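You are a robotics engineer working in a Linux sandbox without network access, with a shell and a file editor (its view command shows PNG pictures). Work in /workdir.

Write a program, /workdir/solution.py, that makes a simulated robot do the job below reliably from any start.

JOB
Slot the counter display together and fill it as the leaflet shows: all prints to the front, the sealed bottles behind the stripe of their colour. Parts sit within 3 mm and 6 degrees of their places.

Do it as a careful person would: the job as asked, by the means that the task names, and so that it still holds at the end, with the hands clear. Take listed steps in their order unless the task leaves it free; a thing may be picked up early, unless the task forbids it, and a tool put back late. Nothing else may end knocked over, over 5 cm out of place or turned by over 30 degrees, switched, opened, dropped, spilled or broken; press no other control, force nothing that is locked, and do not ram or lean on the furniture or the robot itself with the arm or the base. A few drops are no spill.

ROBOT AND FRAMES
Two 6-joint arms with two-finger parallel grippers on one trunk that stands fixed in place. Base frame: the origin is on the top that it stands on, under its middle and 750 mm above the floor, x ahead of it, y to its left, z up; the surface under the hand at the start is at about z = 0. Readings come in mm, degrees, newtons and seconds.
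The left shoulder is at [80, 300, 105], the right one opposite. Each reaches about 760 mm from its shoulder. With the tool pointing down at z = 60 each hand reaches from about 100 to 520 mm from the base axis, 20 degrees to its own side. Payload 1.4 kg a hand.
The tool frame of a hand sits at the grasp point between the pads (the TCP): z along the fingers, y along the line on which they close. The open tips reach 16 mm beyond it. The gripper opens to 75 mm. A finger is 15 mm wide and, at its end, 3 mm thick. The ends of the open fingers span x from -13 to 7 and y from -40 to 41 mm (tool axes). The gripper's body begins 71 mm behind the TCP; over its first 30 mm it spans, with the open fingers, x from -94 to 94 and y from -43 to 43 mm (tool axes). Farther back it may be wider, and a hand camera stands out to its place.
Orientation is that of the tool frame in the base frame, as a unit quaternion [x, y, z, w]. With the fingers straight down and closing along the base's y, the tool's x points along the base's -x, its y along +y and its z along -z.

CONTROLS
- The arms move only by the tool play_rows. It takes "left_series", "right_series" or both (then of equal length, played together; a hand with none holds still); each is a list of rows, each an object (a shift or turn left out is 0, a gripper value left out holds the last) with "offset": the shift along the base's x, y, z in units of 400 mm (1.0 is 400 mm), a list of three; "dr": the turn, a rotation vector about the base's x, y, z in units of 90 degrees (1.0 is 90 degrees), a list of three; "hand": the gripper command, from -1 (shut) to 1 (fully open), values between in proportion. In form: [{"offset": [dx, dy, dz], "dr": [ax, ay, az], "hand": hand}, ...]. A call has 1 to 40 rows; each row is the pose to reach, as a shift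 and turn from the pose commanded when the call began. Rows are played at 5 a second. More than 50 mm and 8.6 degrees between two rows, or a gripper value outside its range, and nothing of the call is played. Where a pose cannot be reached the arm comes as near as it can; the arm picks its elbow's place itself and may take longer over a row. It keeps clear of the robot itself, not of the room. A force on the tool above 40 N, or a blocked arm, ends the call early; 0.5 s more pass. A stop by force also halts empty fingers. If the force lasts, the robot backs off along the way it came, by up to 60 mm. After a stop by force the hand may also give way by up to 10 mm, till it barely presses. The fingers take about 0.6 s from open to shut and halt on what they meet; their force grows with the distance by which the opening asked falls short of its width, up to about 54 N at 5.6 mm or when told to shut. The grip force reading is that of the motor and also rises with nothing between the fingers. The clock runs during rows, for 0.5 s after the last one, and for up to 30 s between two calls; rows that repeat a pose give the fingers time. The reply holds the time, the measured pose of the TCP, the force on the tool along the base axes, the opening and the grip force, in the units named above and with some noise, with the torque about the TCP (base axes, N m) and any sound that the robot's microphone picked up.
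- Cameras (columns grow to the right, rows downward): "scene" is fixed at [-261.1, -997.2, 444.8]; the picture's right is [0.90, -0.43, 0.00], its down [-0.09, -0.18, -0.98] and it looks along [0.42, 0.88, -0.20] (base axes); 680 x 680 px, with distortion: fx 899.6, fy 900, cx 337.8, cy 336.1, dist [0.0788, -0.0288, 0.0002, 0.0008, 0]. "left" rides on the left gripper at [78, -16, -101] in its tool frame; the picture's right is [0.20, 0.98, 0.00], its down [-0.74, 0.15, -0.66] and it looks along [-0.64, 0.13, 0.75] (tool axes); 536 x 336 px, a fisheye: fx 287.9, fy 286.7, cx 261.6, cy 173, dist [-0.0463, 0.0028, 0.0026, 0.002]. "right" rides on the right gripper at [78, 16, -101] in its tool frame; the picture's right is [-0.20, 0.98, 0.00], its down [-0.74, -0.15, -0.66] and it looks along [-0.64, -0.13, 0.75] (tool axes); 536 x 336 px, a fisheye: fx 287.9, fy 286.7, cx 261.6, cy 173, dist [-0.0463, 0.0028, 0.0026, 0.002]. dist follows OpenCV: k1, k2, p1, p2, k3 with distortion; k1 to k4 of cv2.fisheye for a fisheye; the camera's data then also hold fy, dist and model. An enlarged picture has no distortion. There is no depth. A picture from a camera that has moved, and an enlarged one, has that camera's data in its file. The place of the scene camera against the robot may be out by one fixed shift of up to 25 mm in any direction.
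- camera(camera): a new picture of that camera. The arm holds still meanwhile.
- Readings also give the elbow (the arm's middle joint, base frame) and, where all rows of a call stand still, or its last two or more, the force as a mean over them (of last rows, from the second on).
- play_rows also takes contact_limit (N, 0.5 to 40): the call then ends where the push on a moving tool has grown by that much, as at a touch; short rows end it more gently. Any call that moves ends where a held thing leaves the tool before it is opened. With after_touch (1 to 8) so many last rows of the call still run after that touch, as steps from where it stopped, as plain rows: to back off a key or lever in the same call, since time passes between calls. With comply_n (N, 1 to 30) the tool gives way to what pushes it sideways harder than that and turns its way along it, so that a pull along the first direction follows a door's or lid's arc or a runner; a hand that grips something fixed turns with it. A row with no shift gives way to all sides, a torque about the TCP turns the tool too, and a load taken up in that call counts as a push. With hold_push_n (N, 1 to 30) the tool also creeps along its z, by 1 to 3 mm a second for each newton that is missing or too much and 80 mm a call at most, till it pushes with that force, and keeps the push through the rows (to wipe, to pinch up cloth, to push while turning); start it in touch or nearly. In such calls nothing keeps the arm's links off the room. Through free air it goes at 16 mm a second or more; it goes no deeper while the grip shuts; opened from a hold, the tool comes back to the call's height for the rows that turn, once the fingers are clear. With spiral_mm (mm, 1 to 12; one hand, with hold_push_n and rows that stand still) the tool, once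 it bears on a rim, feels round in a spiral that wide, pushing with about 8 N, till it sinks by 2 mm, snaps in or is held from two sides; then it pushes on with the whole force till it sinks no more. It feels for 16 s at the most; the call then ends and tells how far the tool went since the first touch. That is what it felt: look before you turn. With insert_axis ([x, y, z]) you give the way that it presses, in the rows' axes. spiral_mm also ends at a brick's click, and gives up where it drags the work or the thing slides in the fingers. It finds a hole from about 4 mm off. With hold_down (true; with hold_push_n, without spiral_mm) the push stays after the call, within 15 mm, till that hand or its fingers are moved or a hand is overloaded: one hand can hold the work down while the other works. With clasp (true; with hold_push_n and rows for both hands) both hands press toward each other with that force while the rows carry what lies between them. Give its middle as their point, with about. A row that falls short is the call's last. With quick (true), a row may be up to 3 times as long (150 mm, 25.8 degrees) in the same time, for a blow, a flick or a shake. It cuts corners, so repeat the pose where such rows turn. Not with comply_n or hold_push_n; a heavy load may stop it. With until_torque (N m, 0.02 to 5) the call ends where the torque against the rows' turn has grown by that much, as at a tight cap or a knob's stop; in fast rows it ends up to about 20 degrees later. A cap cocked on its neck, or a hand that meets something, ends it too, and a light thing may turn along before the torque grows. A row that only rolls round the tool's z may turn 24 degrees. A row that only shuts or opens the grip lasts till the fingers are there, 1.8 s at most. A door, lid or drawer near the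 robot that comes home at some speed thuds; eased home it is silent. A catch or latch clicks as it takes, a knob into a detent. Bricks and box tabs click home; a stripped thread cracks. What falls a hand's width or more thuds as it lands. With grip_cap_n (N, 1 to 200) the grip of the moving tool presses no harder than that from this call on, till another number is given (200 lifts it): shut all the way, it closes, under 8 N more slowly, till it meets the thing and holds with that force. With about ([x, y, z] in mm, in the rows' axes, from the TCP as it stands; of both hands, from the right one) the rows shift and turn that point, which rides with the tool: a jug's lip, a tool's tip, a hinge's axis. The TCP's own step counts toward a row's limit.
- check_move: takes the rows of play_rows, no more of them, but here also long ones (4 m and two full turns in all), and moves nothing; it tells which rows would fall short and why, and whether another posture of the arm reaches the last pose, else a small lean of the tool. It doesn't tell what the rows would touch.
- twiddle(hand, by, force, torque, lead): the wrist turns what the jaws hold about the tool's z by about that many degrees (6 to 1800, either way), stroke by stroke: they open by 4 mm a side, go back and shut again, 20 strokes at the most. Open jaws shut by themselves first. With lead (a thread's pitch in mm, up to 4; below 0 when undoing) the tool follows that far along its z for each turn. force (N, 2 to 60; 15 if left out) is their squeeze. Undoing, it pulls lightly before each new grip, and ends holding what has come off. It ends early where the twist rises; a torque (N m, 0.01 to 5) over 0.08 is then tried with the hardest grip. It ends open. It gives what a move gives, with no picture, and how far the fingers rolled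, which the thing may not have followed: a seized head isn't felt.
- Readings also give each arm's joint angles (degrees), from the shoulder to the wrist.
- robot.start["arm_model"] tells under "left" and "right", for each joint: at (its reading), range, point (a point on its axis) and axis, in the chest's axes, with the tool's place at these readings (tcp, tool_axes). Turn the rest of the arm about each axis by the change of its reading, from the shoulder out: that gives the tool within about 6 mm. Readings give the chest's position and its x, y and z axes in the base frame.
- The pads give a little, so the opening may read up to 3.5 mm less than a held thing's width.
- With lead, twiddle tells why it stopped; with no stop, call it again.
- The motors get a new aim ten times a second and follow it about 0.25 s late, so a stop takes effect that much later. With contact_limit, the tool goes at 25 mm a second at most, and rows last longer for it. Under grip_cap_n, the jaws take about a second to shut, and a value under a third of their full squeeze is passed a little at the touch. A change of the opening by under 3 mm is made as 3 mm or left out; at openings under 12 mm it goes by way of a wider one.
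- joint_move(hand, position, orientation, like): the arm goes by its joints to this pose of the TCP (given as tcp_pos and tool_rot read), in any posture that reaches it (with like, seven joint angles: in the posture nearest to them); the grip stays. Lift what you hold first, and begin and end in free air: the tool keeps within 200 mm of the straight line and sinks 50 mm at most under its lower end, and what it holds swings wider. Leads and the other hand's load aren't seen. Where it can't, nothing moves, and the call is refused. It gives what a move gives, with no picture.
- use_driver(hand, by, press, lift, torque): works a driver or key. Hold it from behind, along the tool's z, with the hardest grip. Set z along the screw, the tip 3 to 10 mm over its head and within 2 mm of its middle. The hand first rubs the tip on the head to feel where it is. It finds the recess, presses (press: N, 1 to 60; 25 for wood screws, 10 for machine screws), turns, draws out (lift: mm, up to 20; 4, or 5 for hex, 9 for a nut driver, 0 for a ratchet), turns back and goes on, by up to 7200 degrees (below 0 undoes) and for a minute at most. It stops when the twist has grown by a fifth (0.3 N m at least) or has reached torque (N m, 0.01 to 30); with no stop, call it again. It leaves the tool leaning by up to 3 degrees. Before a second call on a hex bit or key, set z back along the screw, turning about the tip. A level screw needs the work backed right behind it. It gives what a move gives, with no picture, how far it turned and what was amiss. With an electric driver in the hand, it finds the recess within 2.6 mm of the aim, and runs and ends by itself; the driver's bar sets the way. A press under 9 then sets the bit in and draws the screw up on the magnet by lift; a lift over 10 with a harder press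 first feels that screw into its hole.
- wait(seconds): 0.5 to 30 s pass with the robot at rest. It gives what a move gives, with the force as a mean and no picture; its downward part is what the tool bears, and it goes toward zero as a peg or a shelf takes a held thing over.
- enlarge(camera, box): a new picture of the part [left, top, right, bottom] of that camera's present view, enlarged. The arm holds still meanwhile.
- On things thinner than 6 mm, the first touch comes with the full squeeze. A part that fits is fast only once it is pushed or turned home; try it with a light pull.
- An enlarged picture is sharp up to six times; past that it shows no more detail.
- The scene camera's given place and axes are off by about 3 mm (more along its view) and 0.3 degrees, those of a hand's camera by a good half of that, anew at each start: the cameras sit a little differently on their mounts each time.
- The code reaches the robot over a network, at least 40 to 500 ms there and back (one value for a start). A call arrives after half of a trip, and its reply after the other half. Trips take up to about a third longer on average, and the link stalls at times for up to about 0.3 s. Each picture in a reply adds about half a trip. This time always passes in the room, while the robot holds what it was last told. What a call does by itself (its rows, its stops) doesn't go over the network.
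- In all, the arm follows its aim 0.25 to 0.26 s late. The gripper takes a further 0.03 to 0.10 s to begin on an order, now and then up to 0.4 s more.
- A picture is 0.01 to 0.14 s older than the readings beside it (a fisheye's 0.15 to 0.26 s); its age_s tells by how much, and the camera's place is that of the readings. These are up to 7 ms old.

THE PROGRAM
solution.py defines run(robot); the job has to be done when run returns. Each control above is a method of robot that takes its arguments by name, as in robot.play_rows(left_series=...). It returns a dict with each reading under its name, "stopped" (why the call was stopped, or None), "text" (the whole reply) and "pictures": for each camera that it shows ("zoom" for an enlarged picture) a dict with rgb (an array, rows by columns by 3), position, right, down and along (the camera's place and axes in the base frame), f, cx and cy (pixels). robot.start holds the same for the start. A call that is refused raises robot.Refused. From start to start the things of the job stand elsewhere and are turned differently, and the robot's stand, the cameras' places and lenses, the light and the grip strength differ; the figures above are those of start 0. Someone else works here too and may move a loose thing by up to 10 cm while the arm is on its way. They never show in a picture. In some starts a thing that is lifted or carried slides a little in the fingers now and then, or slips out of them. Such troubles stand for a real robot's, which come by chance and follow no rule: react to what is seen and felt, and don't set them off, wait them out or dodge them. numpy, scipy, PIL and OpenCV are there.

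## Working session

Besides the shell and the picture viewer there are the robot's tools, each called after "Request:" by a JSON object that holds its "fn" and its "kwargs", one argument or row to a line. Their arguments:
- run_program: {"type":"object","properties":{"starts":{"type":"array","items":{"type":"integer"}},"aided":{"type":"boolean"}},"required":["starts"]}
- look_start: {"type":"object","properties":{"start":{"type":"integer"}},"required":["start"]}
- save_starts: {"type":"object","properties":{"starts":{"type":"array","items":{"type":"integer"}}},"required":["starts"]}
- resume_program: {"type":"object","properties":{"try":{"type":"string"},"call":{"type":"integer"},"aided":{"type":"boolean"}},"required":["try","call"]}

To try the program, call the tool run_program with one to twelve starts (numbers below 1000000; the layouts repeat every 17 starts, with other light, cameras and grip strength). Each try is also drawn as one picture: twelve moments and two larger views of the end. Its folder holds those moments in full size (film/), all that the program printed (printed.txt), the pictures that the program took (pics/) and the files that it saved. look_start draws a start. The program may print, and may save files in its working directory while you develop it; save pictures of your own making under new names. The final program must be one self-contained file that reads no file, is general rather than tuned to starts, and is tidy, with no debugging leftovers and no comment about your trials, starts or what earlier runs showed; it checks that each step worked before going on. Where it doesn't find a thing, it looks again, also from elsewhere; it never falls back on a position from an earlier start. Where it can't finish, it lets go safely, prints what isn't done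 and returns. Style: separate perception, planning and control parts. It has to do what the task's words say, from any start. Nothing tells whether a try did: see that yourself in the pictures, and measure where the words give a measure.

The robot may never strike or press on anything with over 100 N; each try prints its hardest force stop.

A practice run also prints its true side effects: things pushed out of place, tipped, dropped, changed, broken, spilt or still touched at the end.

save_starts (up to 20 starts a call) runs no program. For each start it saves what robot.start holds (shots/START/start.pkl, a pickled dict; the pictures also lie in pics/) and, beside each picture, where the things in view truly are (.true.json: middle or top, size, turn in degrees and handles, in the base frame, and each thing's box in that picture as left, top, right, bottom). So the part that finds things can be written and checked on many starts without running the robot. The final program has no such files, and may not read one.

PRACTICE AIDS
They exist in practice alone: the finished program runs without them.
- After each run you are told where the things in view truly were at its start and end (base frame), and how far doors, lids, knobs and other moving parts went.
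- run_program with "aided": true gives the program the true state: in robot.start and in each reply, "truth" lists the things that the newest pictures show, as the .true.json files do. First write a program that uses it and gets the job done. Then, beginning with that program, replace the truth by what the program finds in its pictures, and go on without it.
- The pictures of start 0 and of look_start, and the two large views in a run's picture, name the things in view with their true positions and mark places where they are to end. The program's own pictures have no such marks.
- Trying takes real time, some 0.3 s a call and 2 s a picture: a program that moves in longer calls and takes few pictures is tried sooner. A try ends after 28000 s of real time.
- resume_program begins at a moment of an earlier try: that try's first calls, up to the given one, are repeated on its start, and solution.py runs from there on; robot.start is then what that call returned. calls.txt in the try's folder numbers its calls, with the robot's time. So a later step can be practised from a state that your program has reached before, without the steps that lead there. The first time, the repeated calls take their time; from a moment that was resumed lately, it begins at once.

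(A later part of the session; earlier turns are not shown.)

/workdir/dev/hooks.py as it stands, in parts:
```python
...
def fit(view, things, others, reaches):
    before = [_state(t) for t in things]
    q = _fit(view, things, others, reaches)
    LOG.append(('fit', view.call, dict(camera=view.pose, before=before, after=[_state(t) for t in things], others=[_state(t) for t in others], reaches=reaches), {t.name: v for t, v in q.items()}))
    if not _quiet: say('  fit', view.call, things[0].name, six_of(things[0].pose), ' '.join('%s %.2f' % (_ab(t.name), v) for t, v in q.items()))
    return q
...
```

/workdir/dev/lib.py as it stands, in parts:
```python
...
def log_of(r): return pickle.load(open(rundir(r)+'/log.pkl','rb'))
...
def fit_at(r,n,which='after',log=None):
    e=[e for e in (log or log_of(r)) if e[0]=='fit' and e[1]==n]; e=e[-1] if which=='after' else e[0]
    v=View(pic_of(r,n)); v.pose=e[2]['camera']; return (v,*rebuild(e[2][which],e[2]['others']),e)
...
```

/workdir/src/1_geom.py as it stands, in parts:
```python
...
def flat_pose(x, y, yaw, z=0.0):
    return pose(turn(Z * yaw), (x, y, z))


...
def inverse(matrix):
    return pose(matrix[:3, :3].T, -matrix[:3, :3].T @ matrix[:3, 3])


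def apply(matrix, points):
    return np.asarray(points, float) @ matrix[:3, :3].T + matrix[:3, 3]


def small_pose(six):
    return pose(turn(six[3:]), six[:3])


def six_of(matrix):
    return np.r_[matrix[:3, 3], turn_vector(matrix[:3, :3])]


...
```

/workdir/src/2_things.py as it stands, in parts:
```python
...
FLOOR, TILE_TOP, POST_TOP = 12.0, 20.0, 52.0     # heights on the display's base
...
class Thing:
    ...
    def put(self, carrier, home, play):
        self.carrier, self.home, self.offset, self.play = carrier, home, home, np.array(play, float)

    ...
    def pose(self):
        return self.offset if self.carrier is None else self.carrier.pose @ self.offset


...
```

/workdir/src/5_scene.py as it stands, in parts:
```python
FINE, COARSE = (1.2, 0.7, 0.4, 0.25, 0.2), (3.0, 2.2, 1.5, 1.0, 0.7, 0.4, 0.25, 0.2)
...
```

```bash
cd /workdir; python3 dev/ev.py 021_start2 420 560 | cut -c1-200 | head -70;  sed -n '/STEP 14/,$p' runs/021_start2/trace.txt | grep -vE "^  move" | cut -c1-190 | head -70
```

```text
425 play open 2.2 | tsb7 360,285,163 y-90 t4
427 play open 2.2 | tsb7 352,286,142 y-90 t5
428 play open 2.2 | tsb7 352,289,155 y-89 t3
429 play open 2.2 | tsb7 352,289,156 y-89 t3
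431 play open 2.2 | tsb7 352,289,158 y-89 t3
432 enla open None | tsb7 353,289,158 y-90 t3
433 play open 2.2 | tsb7 341,295,163 y-90 t7
434 play open 2.2 | tsb7 341,293,153 y-90 t8
435 play open 2.2 | tsb7 344,299,151 y-90 t7
437 play open 2.2 | tsb7 342,297,150 y-90 t7
438 play open 2.2 | tsb7 341,296,158 y-90 t7
439 play open 2.2 | tsb7 342,297,154 y-90 t7
441 play open 2.2 | tsb7 342,296,149 y-90 t8
442 play open 2.2 | tsb7 340,297,151 y-90 t8
443 play open 2.2 | tsb7 341,298,148 y-90 t8
445 play open 2.2 | tsb7 341,296,144 y-90 t8
446 play open 2.2 | tsb7 341,299,153 y-90 t7
447 play open 2.2 | tsb7 341,298,151 y-90 t7
449 play open 2.2 | sd2 292,312,37 y0 t1; tsb7 340,295,147 y-90 t8
450 play open 2.2 | sd2 292,312,37 y0 t0; tsb7 342,299,152 y-90 t7
451 play open 2.2 | sd1 292,267,37 y-1 t0; sd2 292,312,37 y0 t1; tsb7 340,296,144 y-90 t8
453 play open 2.2 | ld3 292,289,37 y-90 t0; tsb7 340,296,145 y-90 t8
454 play open 2.2 | tsb7 339,296,146 y-90 t8
455 play open 2.2 | tsb7 340,297,146 y-90 t8
457 play open 2.2 | tsb7 340,297,142 y-90 t8
458 play open 2.2 | sd1 292,267,37 y-1 t1; sd2 292,312,38 y0 t2; tsb7 340,296,144 y-90 t8; sls8 313,333,80 y-1 t0
459 play open 2.2 | sd2 292,312,37 y0 t1; tsb7 339,296,147 y-90 t8
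461 play open 2.2 | tsb7 339,297,135 y-90 t8
463 play open 2.2 | tsb7 339,297,137 y-90 t8
464 play open 2.2 | tsb7 339,297,135 y-90 t8
465 play open 2.2 | tsb7 339,297,136 y-90 t8
468 play open 2.2 | tsb7 339,297,138 y-90 t8
471 play open 2.2 | tsb7 339,297,137 y-90 t8
472 play open 2.2 | sd1 292,267,37 y0 t1; tsb7 339,297,135 y-90 t8; sms9 313,288,80 y-1 t0
475 play open 2.2 | tsb7 340,297,135 y-90 t8
476 play open 2.2 | tsb7 339,297,135 y-90 t8
477 play open 2.2 | sd2 292,312,37 y0 t0
479 play open 2.2 | sd2 292,312,37 y0 t1
483 play open 2.2 | sd2 292,312,39 y0 t2; ld3 292,289,37 y-90 t2; sfb4 247,290,38 y-90 t1; tsb7 338,290,142 y-90 t3
485 play open 2.2 | sd1 292,267,37 y0 t2; sd2 292,312,37 y0 t0; ld3 292,289,37 y-90 t0; sfb4 247,290,38 y-90 t0; ssb5 293,359,55 y0 t1; tsb7 337,299,138 y-90 t9
486 play open 2.2 | ssb5 293,359,55 y0 t2
487 play open 2.2 | sd1 292,267,37 y-1 t2; sd2 292,312,37 y0 t1; ssb5 293,358,55 y0 t1; tsb7 338,298,135 y-90 t10
488 enla open None | ssb5 293,358,55 y0 t0
489 play open 2.2 | sd1 292,267,37 y0 t1; sd2 292,312,38 y0 t1; tsb7 340,297,135 y-90 t8
490 play open 2.2 | sfb4 247,290,38 y-90 t1
491 play open 2.2 | sfb4 247,290,38 y-90 t0
493 play open 2.2 | sd2 292,312,37 y0 t0
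497 play open 2.2 | tsb7 340,297,135 y-90 t9
499 play open 2.2 | tsb7 340,297,135 y-89 t9
503 play open 2.2 | tsb7 340,298,134 y-89 t9
505 play open 2.2 | sd1 293,267,37 y0 t1; sd2 292,312,39 y1 t2; sfb4 247,290,38 y-90 t2; tsb7 339,291,141 y-89 t4; sls8 313,334,80 y-1 t0
507 play open 2.2 | sd1 292,267,37 y0 t0; sd2 292,312,37 y0 t0; sfb4 247,290,38 y-90 t0; ssb5 293,358,55 y0 t1; tsb7 338,300,132 y-90 t11
508 play open 2.2 | sd2 292,312,37 y0 t1; ssb5 293,358,55 y0 t0; tsb7 338,299,132 y-90 t11
509 play open 2.2 | sd1 292,267,37 y0 t1; tsb7 339,295,132 y-90 t12
511 play open 2.2 | sd1 292,267,37 y0 t0; sd2 292,312,37 y1 t1; sfb4 247,291,38 y-90 t0; tsb7 342,298,134 y-90 t9
512 play open 2.2 | sd2 292,312,37 y1 t0
515 play open 2.2 | tsb7 342,298,133 y-89 t10
517 play open 2.2 | sd2 292,312,37 y0 t0; tsb7 342,299,133 y-89 t10
527 play open 2.2 | sd1 293,267,37 y0 t0; sd2 292,313,39 y1 t2; ld3 292,290,37 y-90 t0; sfb4 247,291,38 y-90 t2; tsb7 341,292,140 y-88 t5
529 play open 2.2 | sd2 292,312,37 y0 t0; sfb4 247,291,38 y-90 t0; tsb7 342,299,133 y-88 t10
531 play open 2.2 | sd2 292,312,37 y0 t1
533 play open 2.2 | tsb7 343,299,133 y-88 t11
534 play open 2.2 | tsb7 343,299,132 y-88 t11
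537 play open 2.2 | tsb7 343,300,132 y-88 t11
538 play open 2.2 | tsb7 344,300,132 y-88 t11
543 play open 2.2 | tsb7 344,300,132 y-88 t12
545 play open 2.2 | tsb7 344,300,131 y-88 t12
547 play open 2.2 | ssb6 292,222,55 y0 t0
549 play open 2.2 | sd2 292,312,39 y1 t2; sfb4 247,291,38 y-90 t2; tsb7 344,294,138 y-88 t7
551 play open 2.2 | sd2 292,312,37 y0 t1; sfb4 247,291,38 y-90 t0; tsb7 342,299,133 y-88 t10
STEP 14 fit the sign call 422 t 676.5
  fit 424 base [293.7 291.6   0.8   0.3  -0.1  -0.3] base 0.69 lsb 0.79 rsb 0.49 ld 0.00 lsd 0.44 rsd 0.33 fb 0.70 rb 0.07 mb 0.22 mb 0.09 rb 0.25 lb 0.24 lb 0.47
  fit 426 base [293.7 291.6   0.8   0.2  -0.   -0.3] base 0.61 lsb 0.77 rsb 0.00 ld 0.00 lsd 0.51 rsd 0.00 fb 0.75 sign 0.83
    at [ 6.1 22.5 63.3  6.1 20.5 66.6] rot [ 0.1 -1.5 -0.9] hand [ 39.5   2.3 159.2 104.    2.1 146.6] F [-5.3 -6.6 -4.8]
  fit 430 base [294.5 291.8   1.1   0.3  -0.2  -0.2] base 0.48 lsb 0.80 rsb 0.00 ld 0.00 lsd 0.00 rsd 0.00 fb 0.56 sign 0.70
    at [ 0.9 13.5 57.3  0.9 13.6 59.2] rot [-0.1 -0.9  0. ] hand [ 40.3   2.1 158.9 104.5   2.5 146. ] F [2.3 3.8 0.2]
  fit 432 base [294.5 291.8   1.1   0.3  -0.2  -0.2] base 0.47 lsb 0.83 rsb 0.00 ld 0.00 lsd 0.00 rsd 0.00 fb 0.57 sign 0.71
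    at [-0.1 14.3 60.3 -0.1 14.  60.4] rot [-0.1 -0.  -0.2] hand [ 40.4   1.6 159.5 104.4   2.5 146.2] F [ 7.9 12.   4.1]
  fit 436 base [294.5 291.8   1.    0.3  -0.2  -0.2] base 0.54 lsb 0.77 rsb 0.00 ld 0.00 lsd 0.11 rsd 0.26 fb 0.56 sign 0.74
    at [-0.7  6.6 47.3 -1.2  6.2 58.9] rot [ 0.9 -5.2 -0.1] hand [ 40.3   2.1 159.2 104.7   2.8 145.7] F [1.3 3.  1.3]
  fit 440 base [294.5 291.8   1.2   0.3  -0.2  -0.3] base 0.54 lsb 0.75 rsb 0.00 ld 0.00 lsd 0.01 rsd 0.23 fb 0.78 sign 0.71
    at [ 0.9  3.7 50.   0.4  3.2 61.7] rot [ 0.3 -5.2 -0.2] hand [ 40.3   2.7 159.4 104.7   2.9 145.6] F [6.4 8.4 3.5]
  fit 444 base [294.2 291.9   1.3   0.3  -0.2  -0.2] base 0.53 lsb 0.76 rsb 0.00 ld 0.00 lsd 0.09 rsd 0.22 fb 0.57 sign 0.71
    at [ 0.9  2.2 43.2  0.3  1.8 56.1] rot [ 0.1 -5.7 -0.2] hand [ 40.4   3.2 159.4 104.7   3.  145.5] F [4.3 6.2 2.1]
  fit 448 base [294.2 292.    1.3   0.3  -0.2  -0.2] base 0.53 lsb 0.79 rsb 0.00 ld 0.00 lsd 0.15 rsd 0.22 fb 0.78 sign 0.70
    at [ 0.7  2.1 46.4  0.1  1.7 58.9] rot [ 0.2 -5.5 -0.2] hand [ 40.3   3.  159.7 104.8   3.  145.6] F [2.7 4.  0.6]
  fit 452 base [294.2 292.    1.3   0.3  -0.2  -0.2] base 0.55 lsb 0.74 rsb 0.00 ld 0.00 lsd 0.14 rsd 0.27 fb 0.55 sign 0.69
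    at [ 4.5  0.3 38.9  3.8 -0.2 52.9] rot [-0.  -6.2 -0.2] hand [ 40.5   3.2 159.9 104.9   3.1 145.6] F [10.7 13.3  5.6]
  fit 456 base [294.3 292.    1.1   0.3  -0.2  -0.2] base 0.55 lsb 0.76 rsb 0.00 ld 0.00 lsd 0.19 rsd 0.26 fb 0.55 sign 0.69
    at [ 3.8 -0.1 39.4  3.  -0.1 53.8] rot [-0.2 -6.4 -0. ] hand [ 39.9   2.9 159.9 104.6   2.9 145.6] F [2.8 2.5 1.3]
  fit 460 base [294.3 291.9   1.1   0.3  -0.2  -0.2] base 0.56 lsb 0.74 rsb 0.00 ld 0.00 lsd 0.16 rsd 0.32 fb 0.56 sign 0.68
    at [ 4.7 -0.1 40.1  3.8 -0.2 54.9] rot [-0.  -6.6 -0. ] hand [ 40.2   2.4 159.9 105.    3.1 145.5] F [-0.6 -2.1 -1.1]
  fit 462 base [294.3 292.    1.1   0.3  -0.2  -0.2] base 0.56 lsb 0.76 rsb 0.00 ld 0.00 lsd 0.20 rsd 0.23 fb 0.57 sign 0.72
    at [ 3.5  0.  29.6  2.7  0.1 44.1] rot [-0.1 -6.5  0. ] hand [ 39.5   0.3 160.  105.3   3.1 145.5] F [5.3 6.7 2.7]
  GATE sign 47 calls 22
  fit 466 base [294.3 292.    1.1   0.3  -0.2  -0.2] base 0.55 lsb 0.77 rsb 0.00 ld 0.00 lsd 0.15 rsd 0.23 fb 0.55 sign 0.69
    at [ 3.8  0.  29.3  2.9 -0.4 44.2] rot [-0.1 -6.6 -0.2] hand [ 40.    1.5 159.6 105.3   2.9 145.3] F [-2.2 -6.7 -2.9]
  fit 470 base [294.6 292.1   1.1   0.3  -0.2  -0.2] base 0.53 lsb 0.77 rsb 0.00 ld 0.00 lsd 0.09 rsd 0.26 fb 0.71 sign 0.66
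    at [ 3.3  0.1 31.4  2.5 -0.4 46.2] rot [-0.  -6.6 -0.2] hand [ 40.3   1.6 159.8 105.4   3.  145.3] F [2.4 0.  0.5]
  fit 474 base [294.6 292.2   1.2   0.3  -0.2  -0.2] base 0.54 lsb 0.76 rsb 0.00 ld 0.00 lsd 0.25 rsd 0.23 fb 0.56 sign 0.72
    at [ 3.8 -0.2 28.8  3.  -0.3 43.6] rot [-0.3 -6.6 -0.1] hand [ 39.4  -0.3 159.9 105.6   3.  145.4] F [3.6 3.5 4. ]
  fit 478 base [294.6 292.2   1.1   0.3  -0.2  -0.2] base 0.58 lsb 0.78 rsb 0.00 ld 0.00 lsd 0.16 rsd 0.27 fb 0.56 sign 0.71
    at [ 3.7  0.  28.9  2.8 -0.2 44.1] rot [-0.3 -6.8 -0.1] hand [ 40.3   0.6 159.6 106.    3.2 144.9] F [4.4 0.4 3. ]
  fit 482 base [294.5 292.2   1.1   0.3  -0.2  -0.2] base 0.55 lsb 0.76 rsb 0.00 ld 0.00 lsd 0.11 rsd 0.27 fb 0.71 sign 0.69
    at [ 3.6  0.1 29.1  2.7 -0.3 44.1] rot [ 0.  -6.7 -0.2] hand [ 40.    1.4 159.1 106.2   3.2 144.5] F [-4.2 -8.7 -2.7]
  fit 484 base [294.6 292.3   1.    0.3  -0.2  -0.2] base 0.55 lsb 0.86 rsb 0.00 ld 0.00 lsd 0.31 rsd 0.42 fb 0.71 sign 0.36
  best_of 484 sign 1 0.46 [ 0.1  0.4  2.5 -1.4 -2.5 -0.6]
    at [-6.7  0.7 45.7 -6.7  2.3 42.7] rot [0.7 1.4 0.7] hand [ 40.   -2.5 159.3 106.3   2.8 144.2] F [4.5 4.6 4.4]
  fit 488 base [294.3 292.1   1.3   0.3  -0.2  -0.2] base 0.57 lsb 0.48 rsb 0.00 ld 0.00 lsd 0.10 rsd 0.17 fb 0.57 sign 0.31
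  best_of 488 sign 1 0.64 [ 6.2 -0.4  1.8  0.8 -2.3 -0.5]
    at [ 3.6  1.7 31.9  2.4  0.1 49.4] rot [ 1.4 -7.8 -0.6] hand [ 39.2   0.  155.8 109.1   4.3 142.2] F [4.2 7.1 2.2]
  fit 492 base [294.3 292.2   1.3   0.3  -0.2  -0.1] base 0.58 lsb 0.74 rsb 0.00 ld 0.00 lsd 0.10 rsd 0.38 fb 0.55 sign 0.69
    at [ 1.7  1.4 33.4  1.   0.5 46.2] rot [ 0.2 -5.7 -0.4] hand [ 37.7  -0.2 155.7 109.1   4.4 142.2] F [4.1 3.3 4.7]
  fit 496 base [294.3 292.2   1.4   0.3  -0.2  -0.1] base 0.56 lsb 0.72 rsb 0.00 ld 0.00 lsd 0.10 rsd 0.23 fb 0.57 sign 0.68
    at [ 1.9  1.3 32.8  1.2  0.6 46.3] rot [ 0.2 -6.  -0.3] hand [ 38.8   2.1 155.4 109.2   4.4 142. ] F [-0.1 -5.4  1.1]
  fit 500 base [294.3 292.2   1.4   0.3  -0.2  -0.1] base 0.59 lsb 0.73 rsb 0.00 ld 0.00 lsd 0.10 rsd 0.23 fb 0.55 sign 0.66
    at [ 1.7  1.4 33.   1.   0.9 46.2] rot [ 0.3 -5.9 -0.2] hand [ 37.1   0.8 155.2 109.5   4.7 141.9] F [-5.1 -8.2 -0.9]
  fit 504 base [294.3 292.2   1.4   0.3  -0.2  -0.1] base 0.58 lsb 0.74 rsb 0.00 ld 0.00 lsd 0.10 rsd 0.23 fb 0.78 sign 0.68
    at [ 1.5  1.7 33.3  0.7  1.2 47. ] rot [ 0.4 -6.1 -0.2] hand [ 38.2   2.9 154.4 109.9   4.9 141.3] F [ 3.1 -1.   4.5]
  fit 506 base [294.2 292.2   1.3   0.3  -0.2  -0.1] base 0.60 lsb 0.84 rsb 0.00 ld 0.00 lsd 0.04 rsd 0.44 fb 0.55 sign 0.34
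  best_of 506 sign 1 0.39 [ 0.5  0.3  1.3 -1.1 -1.8 -0.6]
    at [-10.6   2.3  51.1 -10.8   4.2  44.8] rot [0.9 2.8 0.8] hand [ 37.8  -1.6 154.5 109.8   4.  141.1] F [3.1 3.9 4.8]
  fit 510 base [294.3 292.3   1.5   0.3  -0.2  -0.1] base 0.57 lsb 0.79 rsb 0.00 ld 0.00 lsd 0.06 rsd 0.17 fb 0.55 sign 0.33
  best_of 510 sign 1 0.69 [ 8.9 -0.5  2.2  1.6 -2.9 -0.7]
    at [ 6.7  3.6 33.5  5.3  1.7 52.4] rot [ 2.4 -8.4 -0.6] hand [ 36.3   2.7 150.5 113.1   6.6 137.8] F [-0.9 -1.3 -2.7]
  fit 514 base [294.3 292.3   1.4   0.3  -0.3  -0.1] base 0.58 lsb 0.75 rsb 0.00 ld 0.00 lsd 0.12 rsd 0.23 fb 0.78 sign 0.65
    at [-0.4  3.4 37.4 -0.9  1.5 48.9] rot [ 0.3 -5.1 -0.8] hand [ 34.5   2.4 150.4 112.9   6.6 138.2] F [-2.2 -4.7  1.3]
  fit 518 base [294.6 292.2   1.3   0.3  -0.3  -0.1] base 0.55 lsb 0.75 rsb 0.00 ld 0.00 lsd 0.28 rsd 0.27 fb 0.71 sign 0.64
    at [-0.2  3.3 36.6 -0.9  2.2 49.4] rot [ 0.6 -5.7 -0.5] hand [ 35.5   4.6 149.8 113.2   6.7 137.7] F [4.8 0.2 5.6]
  fit 522 base [294.6 292.2   1.4   0.3  -0.3  -0.1] base 0.60 lsb 0.74 rsb 0.00 ld 0.00 lsd 0.17 rsd 0.28 fb 0.48 sign 0.65
    at [-0.8  3.6 37.5 -1.4  2.8 49.5] rot [ 0.9 -5.4 -0.3] hand [ 33.3   3.9 149.  113.7   7.4 137.4] F [4.2 4.6 6.7]
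  fit 526 base [294.6 292.3   1.3   0.3  -0.3  -0.1] base 0.57 lsb 0.75 rsb 0.00 ld 0.00 lsd 0.23 rsd 0.22 fb 0.48 sign 0.65
    at [-0.6  3.5 37.  -1.2  3.  49.6] rot [ 0.8 -5.6 -0.1] hand [ 33.3   3.4 148.8 114.    7.5 137. ] F [-0.9 -3.1  3.7]
  fit 528 base [294.6 292.2   1.3   0.3  -0.2  -0.1] base 0.55 lsb 0.83 rsb 0.00 ld 0.00 lsd 0.04 rsd 0.43 fb 0.48 sign 0.26
  best_of 528 sign 1 0.59 [ 3.6  0.   1.4  0.3 -1.8 -0.3]
    at [-5.8  5.4 54.1 -5.8  4.7 51.5] rot [ 2.1  1.1 -0.3] hand [ 34.4   3.3 146.2 116.4   8.3 135.1] F [3.7 3.4 6.5]
  fit 532 base [294.6 292.3   1.3   0.3  -0.2  -0.1] base 0.56 lsb 0.74 rsb 0.00 ld 0.00 lsd 0.17 rsd 0.46 fb 0.78 sign 0.59
  best_of 532 sign 1 0.60 [ 1.  -0.2 -0.7  0.5  0.2  0.3]
    at [-3.1  4.6 40.6 -3.6  5.2 52.5] rot [ 1.8 -5.3  0.3] hand [ 35.3   5.7 145.  116.9   8.5 133.7] F [3.7 0.1 6.4]
  fit 536 base [294.6 292.3   1.2   0.3  -0.2  -0.1] base 0.59 lsb 0.82 rsb 0.00 ld 0.00 lsd 0.05 rsd 0.34 fb 0.57 sign 0.38
```

```bash
cd /workdir/dev; OMP_NUM_THREADS=1 python3 lib.py 021_start2 1.5 426 432 444 462 2>&1 | tail -3
```

```text
(no output)
```

View /workdir/v/a.png

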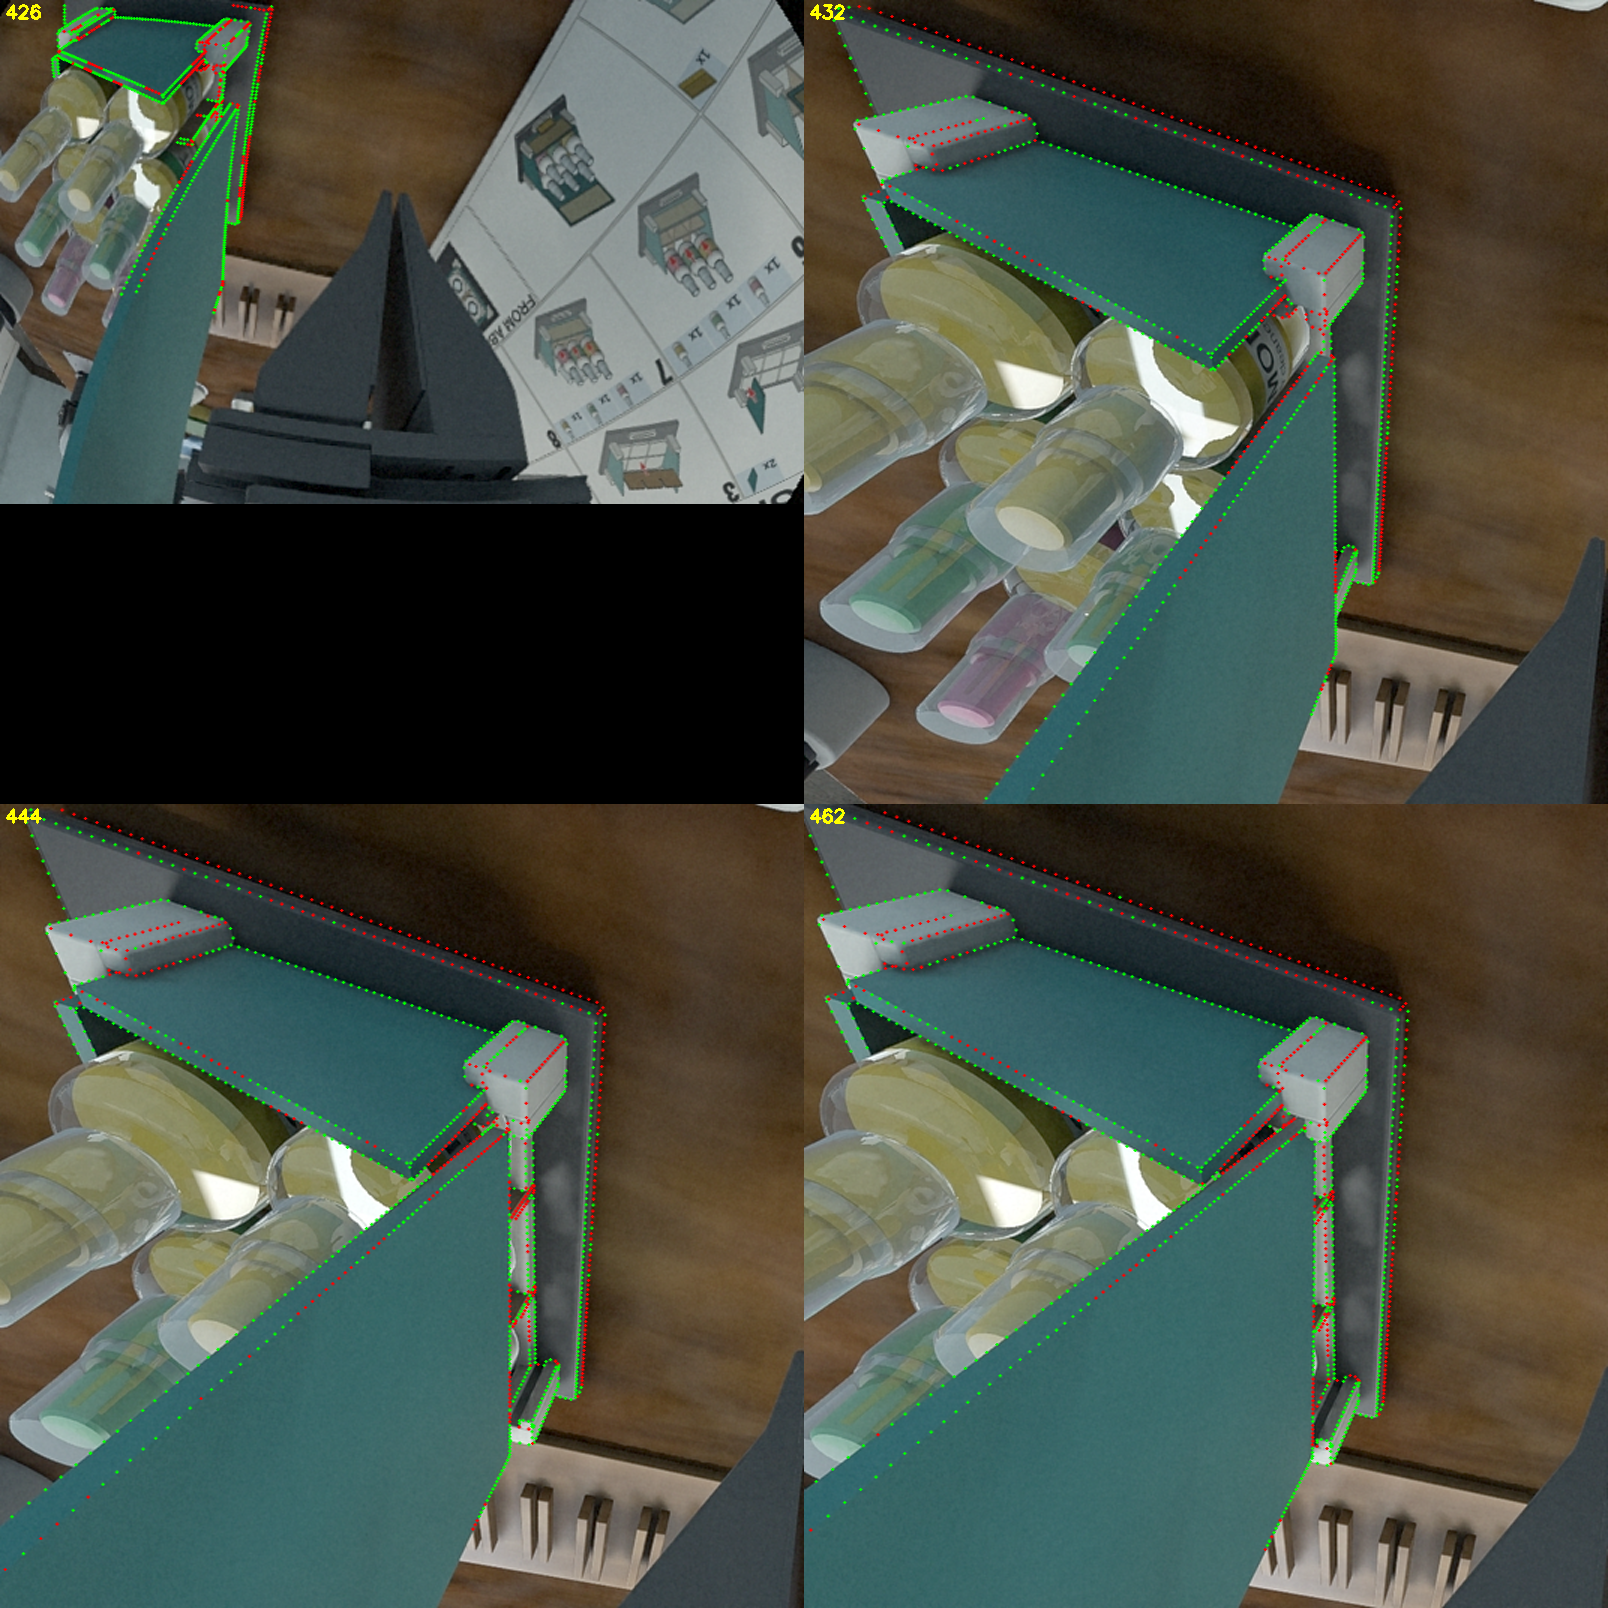

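```bash
cd /workdir/dev; cat > t30.py <<'E'
from lib import *
r=sys.argv[1]; L=log_of(r)
seat=flat_pose(45.5,0,-90,FLOOR)
for n in map(int,sys.argv[2:]):
    v,T,O,e=fit_at(r,n,log=L); base=T[0]; sign=[t for t in T if t.name=='sign'][0]
    tr=[x for x in L if x[1]==n and x[0]!='fit'][0][3]['truth']; ts=[t for t in tr if 'sign' in t['name']][0]; tb=[t for t in tr if t['name'].endswith('base')]
    def show(tag,q):
        P=inverse(base.pose@seat)@sign.pose
        print(n,tag,'%.2f'%q,'centre',apply(seat@P,(0,0,92.5)),'rot',six_of(P)[3:],'base',six_of(base.pose)[2:])
    print('truth',np.array(ts['centre'])-(293,290 if r.endswith(('t2','t4')) else 240,0),ts['tilt'],'camera',apply(inverse(base.pose),v.pose[:3,3]))
    show('as was',e[3]['sign']); off=sign.offset; bo=base.offset
    for d in (0,3,6,9):
        base.offset=base.home=bo
        sign.put(sign.carrier,off@small_pose(np.array([d*.45,-d*.15,-d,0,-d*.2,0])),(6,6,6,2,2,2))
        for k in range(3):
            q=fit(v,T,O,FINE); sign.home=sign.offset; base.home=base.offset
        show('d%d'%d,q[sign])
E
OMP_NUM_THREADS=1 python3 t30.py 021_start2 426 432 444 462; OMP_NUM_THREADS=1 python3 t30.py 021_start5 390 398 410
```

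```text
truth [ 67.  -5. 163.] 4 camera [110.62 156.71 239.56]
426 as was 0.83 centre [ 66.77  -3.71 169.42] rot [ 0.14 -1.49 -0.89] base [ 0.8   0.2  -0.   -0.33]
426 d0 0.84 centre [ 66.63  -3.78 169.6 ] rot [ 0.21 -1.64 -0.92] base [ 0.82  0.18  0.02 -0.33]
426 d3 0.83 centre [ 66.69  -4.22 167.62] rot [-0.11 -2.28 -0.74] base [ 0.79  0.18  0.02 -0.33]
426 d6 0.83 centre [ 66.66  -4.7  165.52] rot [-0.42 -2.95 -0.59] base [ 0.81  0.18  0.02 -0.33]
426 d9 0.85 centre [ 66.65  -5.12 163.38] rot [-0.74 -3.65 -0.45] base [ 0.82  0.18  0.02 -0.33]
truth [ 60.  -1. 158.] 3 camera [111.02 156.47 237.93]
432 as was 0.71 centre [ 59.73   0.17 164.83] rot [-0.06 -0.04 -0.16] base [ 1.05  0.31 -0.19 -0.21]
432 d0 0.70 centre [ 59.75  -0.02 163.41] rot [-0.32 -0.45 -0.05] base [ 1.06  0.31 -0.19 -0.21]
432 d3 0.71 centre [ 59.72  -0.36 161.63] rot [-0.62 -1.    0.11] base [ 1.06  0.32 -0.19 -0.21]
432 d6 0.73 centre [ 59.65  -0.76 159.84] rot [-0.91 -1.48  0.25] base [ 1.05  0.32 -0.19 -0.21]
432 d9 0.71 centre [ 59.62  -1.06 158.17] rot [-1.2  -1.98  0.39] base [ 1.06  0.32 -0.19 -0.21]
truth [ 48.   8. 148.] 8 camera [110.99 156.07 236.78]
444 as was 0.71 centre [ 47.42   8.66 153.68] rot [ 0.09 -5.75 -0.18] base [ 1.27  0.32 -0.2  -0.24]
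444 d0 0.70 centre [ 47.64   8.18 150.36] rot [-0.73 -6.66  0.1 ] base [ 1.27  0.32 -0.2  -0.24]
444 d3 0.68 centre [ 47.8    8.09 149.15] rot [-1.08 -7.05  0.2 ] base [ 1.27  0.32 -0.2  -0.24]
444 d6 0.69 centre [ 47.83   7.95 148.27] rot [-1.28 -7.27  0.27] base [ 1.27  0.32 -0.2  -0.24]
444 d9 0.70 centre [ 47.94   7.92 147.6 ] rot [-1.49 -7.49  0.33] base [ 1.27  0.32 -0.2  -0.24]
truth [ 46.   7. 135.] 8 camera [111.09 155.33 235.78]
462 as was 0.72 centre [ 45.65   7.29 140.77] rot [-0.06 -6.47  0.01] base [ 1.07  0.31 -0.21 -0.21]
462 d0 0.72 centre [ 46.17   7.03 136.79] rot [-1.18 -7.65  0.27] base [ 1.07  0.31 -0.2  -0.21]
462 d3 0.73 centre [ 46.22   6.96 136.28] rot [-1.31 -7.79  0.31] base [ 1.07  0.31 -0.2  -0.21]
462 d6 0.72 centre [ 46.37   6.96 135.53] rot [-1.55 -8.04  0.36] base [ 1.07  0.31 -0.2  -0.21]
462 d9 0.73 centre [ 46.38   6.88 135.05] rot [-1.65 -8.14  0.4 ] base [ 1.08  0.31 -0.2  -0.21]
truth [ 61.   0. 165.] 0 camera [111.98 160.1  239.22]
390 as was 0.70 centre [ 60.59   0.17 164.72] rot [-0.09 -0.    0.14] base [ 0.15  0.48 -0.    0.02]
390 d0 0.70 centre [ 60.55  -0.02 164.52] rot [-0.09  0.03  0.18] base [ 0.16  0.5  -0.03  0.02]
390 d3 0.70 centre [ 60.49  -0.32 163.26] rot [-0.29 -0.33  0.3 ] base [ 0.15  0.5  -0.02  0.02]
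390 d6 0.69 centre [ 60.35  -0.85 161.36] rot [-0.55 -0.82  0.45] base [ 0.15  0.5  -0.02  0.02]
390 d9 0.70 centre [ 60.29  -1.23 159.73] rot [-0.82 -1.28  0.59] base [ 0.15  0.51 -0.02  0.02]
truth [ 47.  11. 157.] 5 camera [112.13 159.79 238.49]
398 as was 0.68 centre [ 46.64  10.04 157.14] rot [ 0.51 -5.35  0.15] base [ 0.08  0.53 -0.03  0.04]
398 d0 0.69 centre [ 46.49   9.9  157.19] rot [ 0.62 -5.24  0.13] base [ 0.09  0.53 -0.03  0.04]
398 d3 0.68 centre [ 46.63   9.82 156.26] rot [ 0.33 -5.56  0.22] base [ 0.09  0.53 -0.03  0.04]
398 d6 0.69 centre [ 46.67   9.66 155.31] rot [ 0.09 -5.83  0.31] base [ 0.09  0.53 -0.02  0.04]
398 d9 0.65 centre [ 47.29   9.7  152.83] rot [-0.82 -6.83  0.58] base [ 0.09  0.53 -0.03  0.04]
truth [ 46.   7. 155.] 6 camera [112.28 159.43 237.7 ]
410 as was 0.68 centre [ 45.57   7.06 155.02] rot [-0.07 -6.24 -0.17] base [ 0.33  0.54 -0.03  0.04]
410 d0 0.67 centre [ 45.58   7.18 155.48] rot [ 0.02 -6.16 -0.21] base [ 0.33  0.54 -0.03  0.04]
410 d3 0.68 centre [ 45.62   7.08 154.87] rot [-0.13 -6.33 -0.16] base [ 0.33  0.54 -0.03  0.04]
410 d6 0.68 centre [ 45.89   7.05 153.47] rot [-0.6  -6.85 -0.01] base [ 0.33  0.54 -0.03  0.03]
410 d9 0.66 centre [ 46.26   6.97 151.54] rot [-1.24 -7.55  0.17] base [ 0.33  0.54 -0.03  0.04]
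```

```bash
cd /workdir; grep -E "STEP|GATE|TROUBLE" runs/021_start4/trace.txt | tr '\n' ';' | cut -c1-2500; echo; python3 dev/ev.py 021_start4 0 560 base | cut -c1-200 | head -30; python3 dev/ev.py 021_start4 28 130 side | cut -c1-200 | head -60; sed -n '/STEP 2/,/STEP 3/p' runs/021_start4/trace.txt | grep -vE "^  move" | cut -c1-170 | head -70
```

```text
STEP 0 find the base and the rack call 0 t 0.0;STEP 1 take up the sign call 13 t 32.7;STEP 2 fit the left side board call 31 t 65.0;  GATE lsb 40 calls 51;STEP 3 fit the right side board call 105 t 135.2;  GATE rsb 40 calls 5;STEP 4 fit the long divider call 128 t 164.3;  GATE ld 8 calls 16;STEP 5 fit the left short divider call 165 t 204.6;  GATE lsd 50 calls 4;  GATE lsd 25 calls 10;  GATE lsd 8 calls 5;STEP 6 fit the right short divider call 202 t 245.6;  GATE rsd 50 calls 14;  GATE rsd 25 calls 5;  GATE rsd 8 calls 5;STEP 7 fit the front board call 245 t 294.0;  GATE fb 40 calls 6;STEP 8 fill the back right cell call 272 t 327.8;  GATE rb 72 calls 9;  GATE rb 42 calls 5;STEP 9 fill the back middle cell call 314 t 381.6;  GATE mb 72 calls 9;  GATE mb 42 calls 8;STEP 10 fill the back left cell call 351 t 424.1;  GATE lb 72 calls 8;  GATE lb 42 calls 4;STEP 11 fill the front right cell call 382 t 460.8;  GATE rb 72 calls 8;  GATE rb 42 calls 5;STEP 12 fill the front middle cell call 414 t 500.2;  TROUBLE 428 Moved('the base is not where it was');STEP 12 fill the front middle cell call 432 t 533.8;  TROUBLE 435 Moved('the base is not where it was');STEP 12 fill the front middle cell call 439 t 559.3;  TROUBLE 442 Moved('the base is not where it was');

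38 play open 3.0 | ssb5 404,90,51 y-90 t1
39 play open 3.0 | ssb5 403,90,78 y-90 t1
40 play open 3.0 | ssb5 292,357,109 y0 t1
42 play open 3.0 | ssb5 293,357,102 y0 t0
43 play open 3.0 | ssb5 294,357,105 y0 t0
45 play open 3.0 | ssb5 295,358,99 y0 t1
46 play open 3.0 | ssb5 293,358,96 y0 t0
50 play open 3.0 | ssb5 294,360,97 y0 t0
51 play open 3.0 | ssb5 295,359,97 y0 t0
54 play open 3.0 | ssb5 293,358,96 y0 t0
55 play open 3.0 | ssb5 295,359,97 y0 t0
57 play open 3.0 | ssb5 294,358,93 y0 t1
59 play open 3.0 | ssb5 293,358,93 y0 t1
60 play open 3.0 | ssb5 296,359,98 y0 t0
61 play open 3.0 | ssb5 296,359,97 y0 t0
63 play open 3.0 | ssb5 292,358,95 y0 t0
64 play open 3.0 | ssb5 293,358,96 y0 t0
66 play open 3.0 | ssb5 294,358,96 y0 t0
69 play open 3.0 | ssb5 297,359,94 y0 t1
71 play open 3.0 | ssb5 292,358,96 y0 t0
75 play open 3.0 | ssb5 293,358,96 y0 t0
79 play open 3.0 | ssb5 293,358,97 y0 t0
80 play open 3.0 | ssb5 293,357,97 y0 t0
82 play open 3.0 | ssb5 293,357,88 y0 t1
83 enla open None | ssb5 293,357,87 y0 t1
84 play open 3.0 | ssb5 295,358,95 y0 t0
88 play open 3.0 | ssb5 294,358,93 y0 t1
90 play open 3.0 | ssb5 292,358,95 y0 t1
91 play open 3.0 | ssb5 296,359,97 y0 t0
92 play open 3.0 | ssb5 294,358,96 y0 t0
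94 play open 3.0 | ssb5 294,358,83 y0 t0
96 play open 3.0 | ssb5 293,358,54 y0 t0
98 play open 3.0 | ssb5 293,359,54 y0 t0
100 play open 3.0 | ssb5 294,358,54 y0 t0
103 play open 15.2 | ssb5 294,358,55 y0 t0
112 play open 3.0 | ssb6 438,90,50 y-90 t1
113 play open 3.0 | ssb6 439,89,78 y-90 t1
114 play open 3.0 | ssb6 294,223,112 y0 t1
116 play open 3.0 | ssb6 294,221,107 y0 t1
118 play open 3.0 | ssb6 294,221,98 y0 t1
119 play open 3.0 | ssb6 293,222,98 y0 t0
121 play open 3.0 | ssb6 293,222,84 y0 t0
123 play open 3.0 | ssb6 294,222,54 y0 t0
125 play open 3.0 | ssb6 293,222,55 y0 t0
STEP 2 fit the left side board call 31 t 65.0
  fit 34 rack [365.3  82.2   4.8  -0.7  -0.7   0.5] rack 0.52 lsb 0.92 rsb 0.74 ld 0.75 lsd 0.82 rsd 0.75 fb 0.60 pt 0.80
  fit 36 rack [366.1  82.2   4.4  -0.8  -0.8   0.4] rack 0.48 lsb 0.71 rsb 0.61 ld 0.77 lsd 0.73 rsd 0.73 fb 0.38 pt 0.82
  grip 38 l 3.0 [-2.1  0.   0.6]
  fit 41 base [304.2 284.9   0.    0.3  -0.1   0.6] base 0.80 lsb 0.58
  best_of 41 lsb 1 0.70 [-1.2 -0.1 -0.5 -0.1 -0.2  0. ]
    at [-2.1 -1.4 57.2 -2.1 -1.4 57.4] rot [-0.  -0.1  0. ] hand [ -2.4   0.5  57.9   0.  -19.7   0.1] F [2.9 0.1 1.3]
  fit 44 base [304.1 285.5   0.6   0.4  -0.1   0.6] base 0.87 lsb 0.72
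    at [-0.6 -0.9 52.5 -0.6 -0.8 53. ] rot [-0.  -0.4  0. ] hand [ -1.5   0.4  58.2  -0.1 -19.3   0.2] F [ 1.2 -0.6 -0.9]
  fit 48 base [304.4 285.6   0.6   0.3  -0.    0.5] base 0.86 lsb 0.70
    at [-1.7 -0.3 43.  -1.7 -0.6 42.8] rot [ 0.1  0.1 -0.1] hand [ -1.5   0.4  58.2  -0.1 -19.2   0.2] F [-1.6 -0.4 -3.2]
  fit 52 base [304.3 285.5   0.6   0.4  -0.1   0.5] base 0.84 lsb 0.71
    at [ 0.1  0.8 43.7  0.1  1.1 43.9] rot [ 0.1 -0.1  0.2] hand [ -1.5   0.4  58.3  -0.1 -19.2   0.2] F [1.  0.6 1. ]
  fit 56 base [304.3 285.3   0.6   0.3  -0.1   0.5] base 0.88 lsb 0.71
    at [ 0.3  0.6 43.6  0.3  0.7 43.9] rot [ 0.1 -0.2  0.1] hand [ -1.6   0.3  58.3  -0.1 -19.1   0.2] F [0.2 0.4 0.5]
  fit 58 base [304.4 285.9   0.3   0.3   0.    0.6] base 0.87 lsb 0.71
    at [ 0.3  0.2 39.1  0.2  0.6 40.7] rot [ 0.4 -1.1  0.2] hand [ -1.6   0.4  58.4  -0.1 -19.1   0.1] F [-1.2  0.5  9.3]
  fit 62 base [304.3 285.3   0.5   0.3  -0.1   0.6] base 0.84 lsb 0.74
    at [ 1.1  1.1 43.5  1.1  1.1 43.7] rot [ 0.1 -0.1  0. ] hand [ -1.6   0.3  58.4  -0.1 -19.    0.2] F [2.5 0.1 1.9]
  fit 65 base [304.5 285.7   0.6   0.4  -0.1   0.5] base 0.86 lsb 0.74
    at [-1.3 -0.1 42.9 -1.3 -0.2 42.7] rot [ 0.   0.2 -0. ] hand [ -1.6   0.3  58.4  -0.1 -19.1   0.2] F [-1.1  0.2 -2.2]
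  fit 68 base [304.6 285.5   0.7   0.3  -0.1   0.5] base 0.86 lsb 0.74
    at [-0.4  0.1 43.3 -0.4  0.  43.2] rot [ 0.1  0.  -0. ] hand [ -1.6   0.3  58.5  -0.1 -19.1   0.2] F [-1.9 -1.2 -2.3]
  fit 70 base [304.3 285.4   0.5   0.2  -0.    0.5] base 0.86 lsb 0.72
    at [ 3.6  1.1 39.7  3.6  1.  41.7] rot [ 0.4 -1.4 -0.1] hand [ -1.8   0.3  58.5  -0.1 -19.    0.2] F [0.4 0.1 9.2]
  fit 72 base [304.3 286.    0.8   0.3   0.    0.7] base 0.86 lsb 0.73
    at [-2.4 -0.4 43.2 -2.4 -0.5 43. ] rot [-0.   0.2 -0. ] hand [ -1.6   0.3  58.5  -0.1 -19.1   0.1] F [-2.5 -1.4 -2.4]
  fit 74 base [304.5 285.8   0.7   0.3  -0.1   0.6] base 0.86 lsb 0.74
    at [-2.5  0.1 43.4 -2.5  0.5 43.1] rot [0.1 0.2 0.2] hand [ -1.7   0.3  58.6  -0.1 -19.1   0.2] F [ 1.4 -1.  -1.2]
  fit 76 base [304.7 285.4   0.6   0.2  -0.1   0.6] base 0.86 lsb 0.74
    at [-2.1  0.3 43.5 -2.1  0.6 43.3] rot [0.2 0.1 0.2] hand [ -1.8   0.3  58.6  -0.1 -19.1   0.2] F [-0.9 -1.  -0.3]
  fit 78 base [304.7 284.3   0.8   0.2  -0.1   0.5] base 0.86 lsb 0.75
    at [-1.9  0.3 43.5 -1.9  0.6 43.4] rot [0.2 0.1 0.2] hand [ -1.8   0.3  58.6  -0.1 -19.1   0.2] F [-2.1 -0.1 -2.4]
  fit 81 base [304.5 285.2   0.6   0.2  -0.    0.6] base 0.88 lsb 0.75
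    at [-1.3 -1.  43.5 -1.3 -1.2 43.4] rot [ 0.2  0.  -0.2] hand [ -1.8   0.3  58.7  -0.1 -19.1   0.2] F [-0.8  0.7 -1.9]
  fit 83 base [304.5 285.2  -1.6   0.2   0.    0.6] base 0.87 lsb 0.77
    at [-0.8 -0.7 36.  -0.8 -0.6 37.1] rot [ 0.1 -0.7  0. ] hand [ -1.8   0.3  58.7  -0.1 -19.1   0.2] F [ 1.5 -0.3  4. ]
  fit 87 base [304.5 285.2   0.7   0.3  -0.1   0.5] base 0.85 lsb 0.73
    at [ 0.6 -0.1 42.2  0.6  0.  42.3] rot [-0.  -0.1  0.1] hand [ -1.9   0.3  58.7  -0.1 -19.    0.2] F [1.9 0.8 1.5]
  fit 89 base [304.8 285.6   0.3   0.2   0.    0.7] base 0.86 lsb 0.69
    at [ 0.6 -0.  38.6  0.6  0.1 40.4] rot [ 0.3 -1.3  0.1] hand [ -1.9   0.3  58.7  -0.1 -19.    0.2] F [-0.2  0.7  8.1]
  fit 93 base [304.4 284.4   0.6   0.2  -0.    0.5] base 0.86 lsb 0.73
    at [ 0.2  0.3 42.9  0.2  0.5 43. ] rot [ 0.  -0.1  0.2] hand [ -1.9   0.3  58.7  -0.1 -19.    0.2] F [ 2.  -1.1  2.1]
  fit 95 base [304.9 285.9   0.4   0.3  -0.1   0.5] base 0.87 lsb 0.78
    at [-0.7 -0.7 29.5 -0.7 -0.6 29.5] rot [-0.   0.   0.1] hand [ -1.9   0.2  58.8  -0.1 -19.    0.2] F [1.3 1.9 1.3]
  GATE lsb 40 calls 51
  fit 97 base [306.3 285.8  -0.1  -0.1  -0.1   0.6] base 0.83 lsb 0.76
    at [-1.1 -0.1  1.9 -1.1  0.4  2.2] rot [ 0.2 -0.2  0.3] hand [ -2.    0.2  58.8  -0.  -18.9   0.2] F [ 1.  -0.9  8.4]
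  fit 99 base [306.4 285.5  -0.2  -0.2  -0.1   0.6] base 0.83 lsb 0.76
    at [-1.1 -0.1  1.8 -1.1  0.2  2.3] rot [-0.1 -0.3  0.2] hand [ -2.    0.2  58.8  -0.  -18.9   0.2] F [ 0.6 -1.6 11. ]
  fit 101 base [306.1 285.8  -0.6  -0.2  -0.1   0.5] base 0.85 lsb 0.76
    at [-0.9 -0.   1.8 -0.9  0.3  2.3] rot [ 0.2 -0.4  0.2] hand [ -2.    0.2  58.7  -0.  -19.    0.2] F [-1.8  1.1 13.1]
  fit 105 base [305.3 284.7  -0.2   0.   -0.3   0.4] base 0.80
  best_of 105 lsb 2 0.88 [ 0.   0.1  0.2 -0.6  0.2 -0.1]
STEP 3 fit the right side board call 105 t 135.2
```

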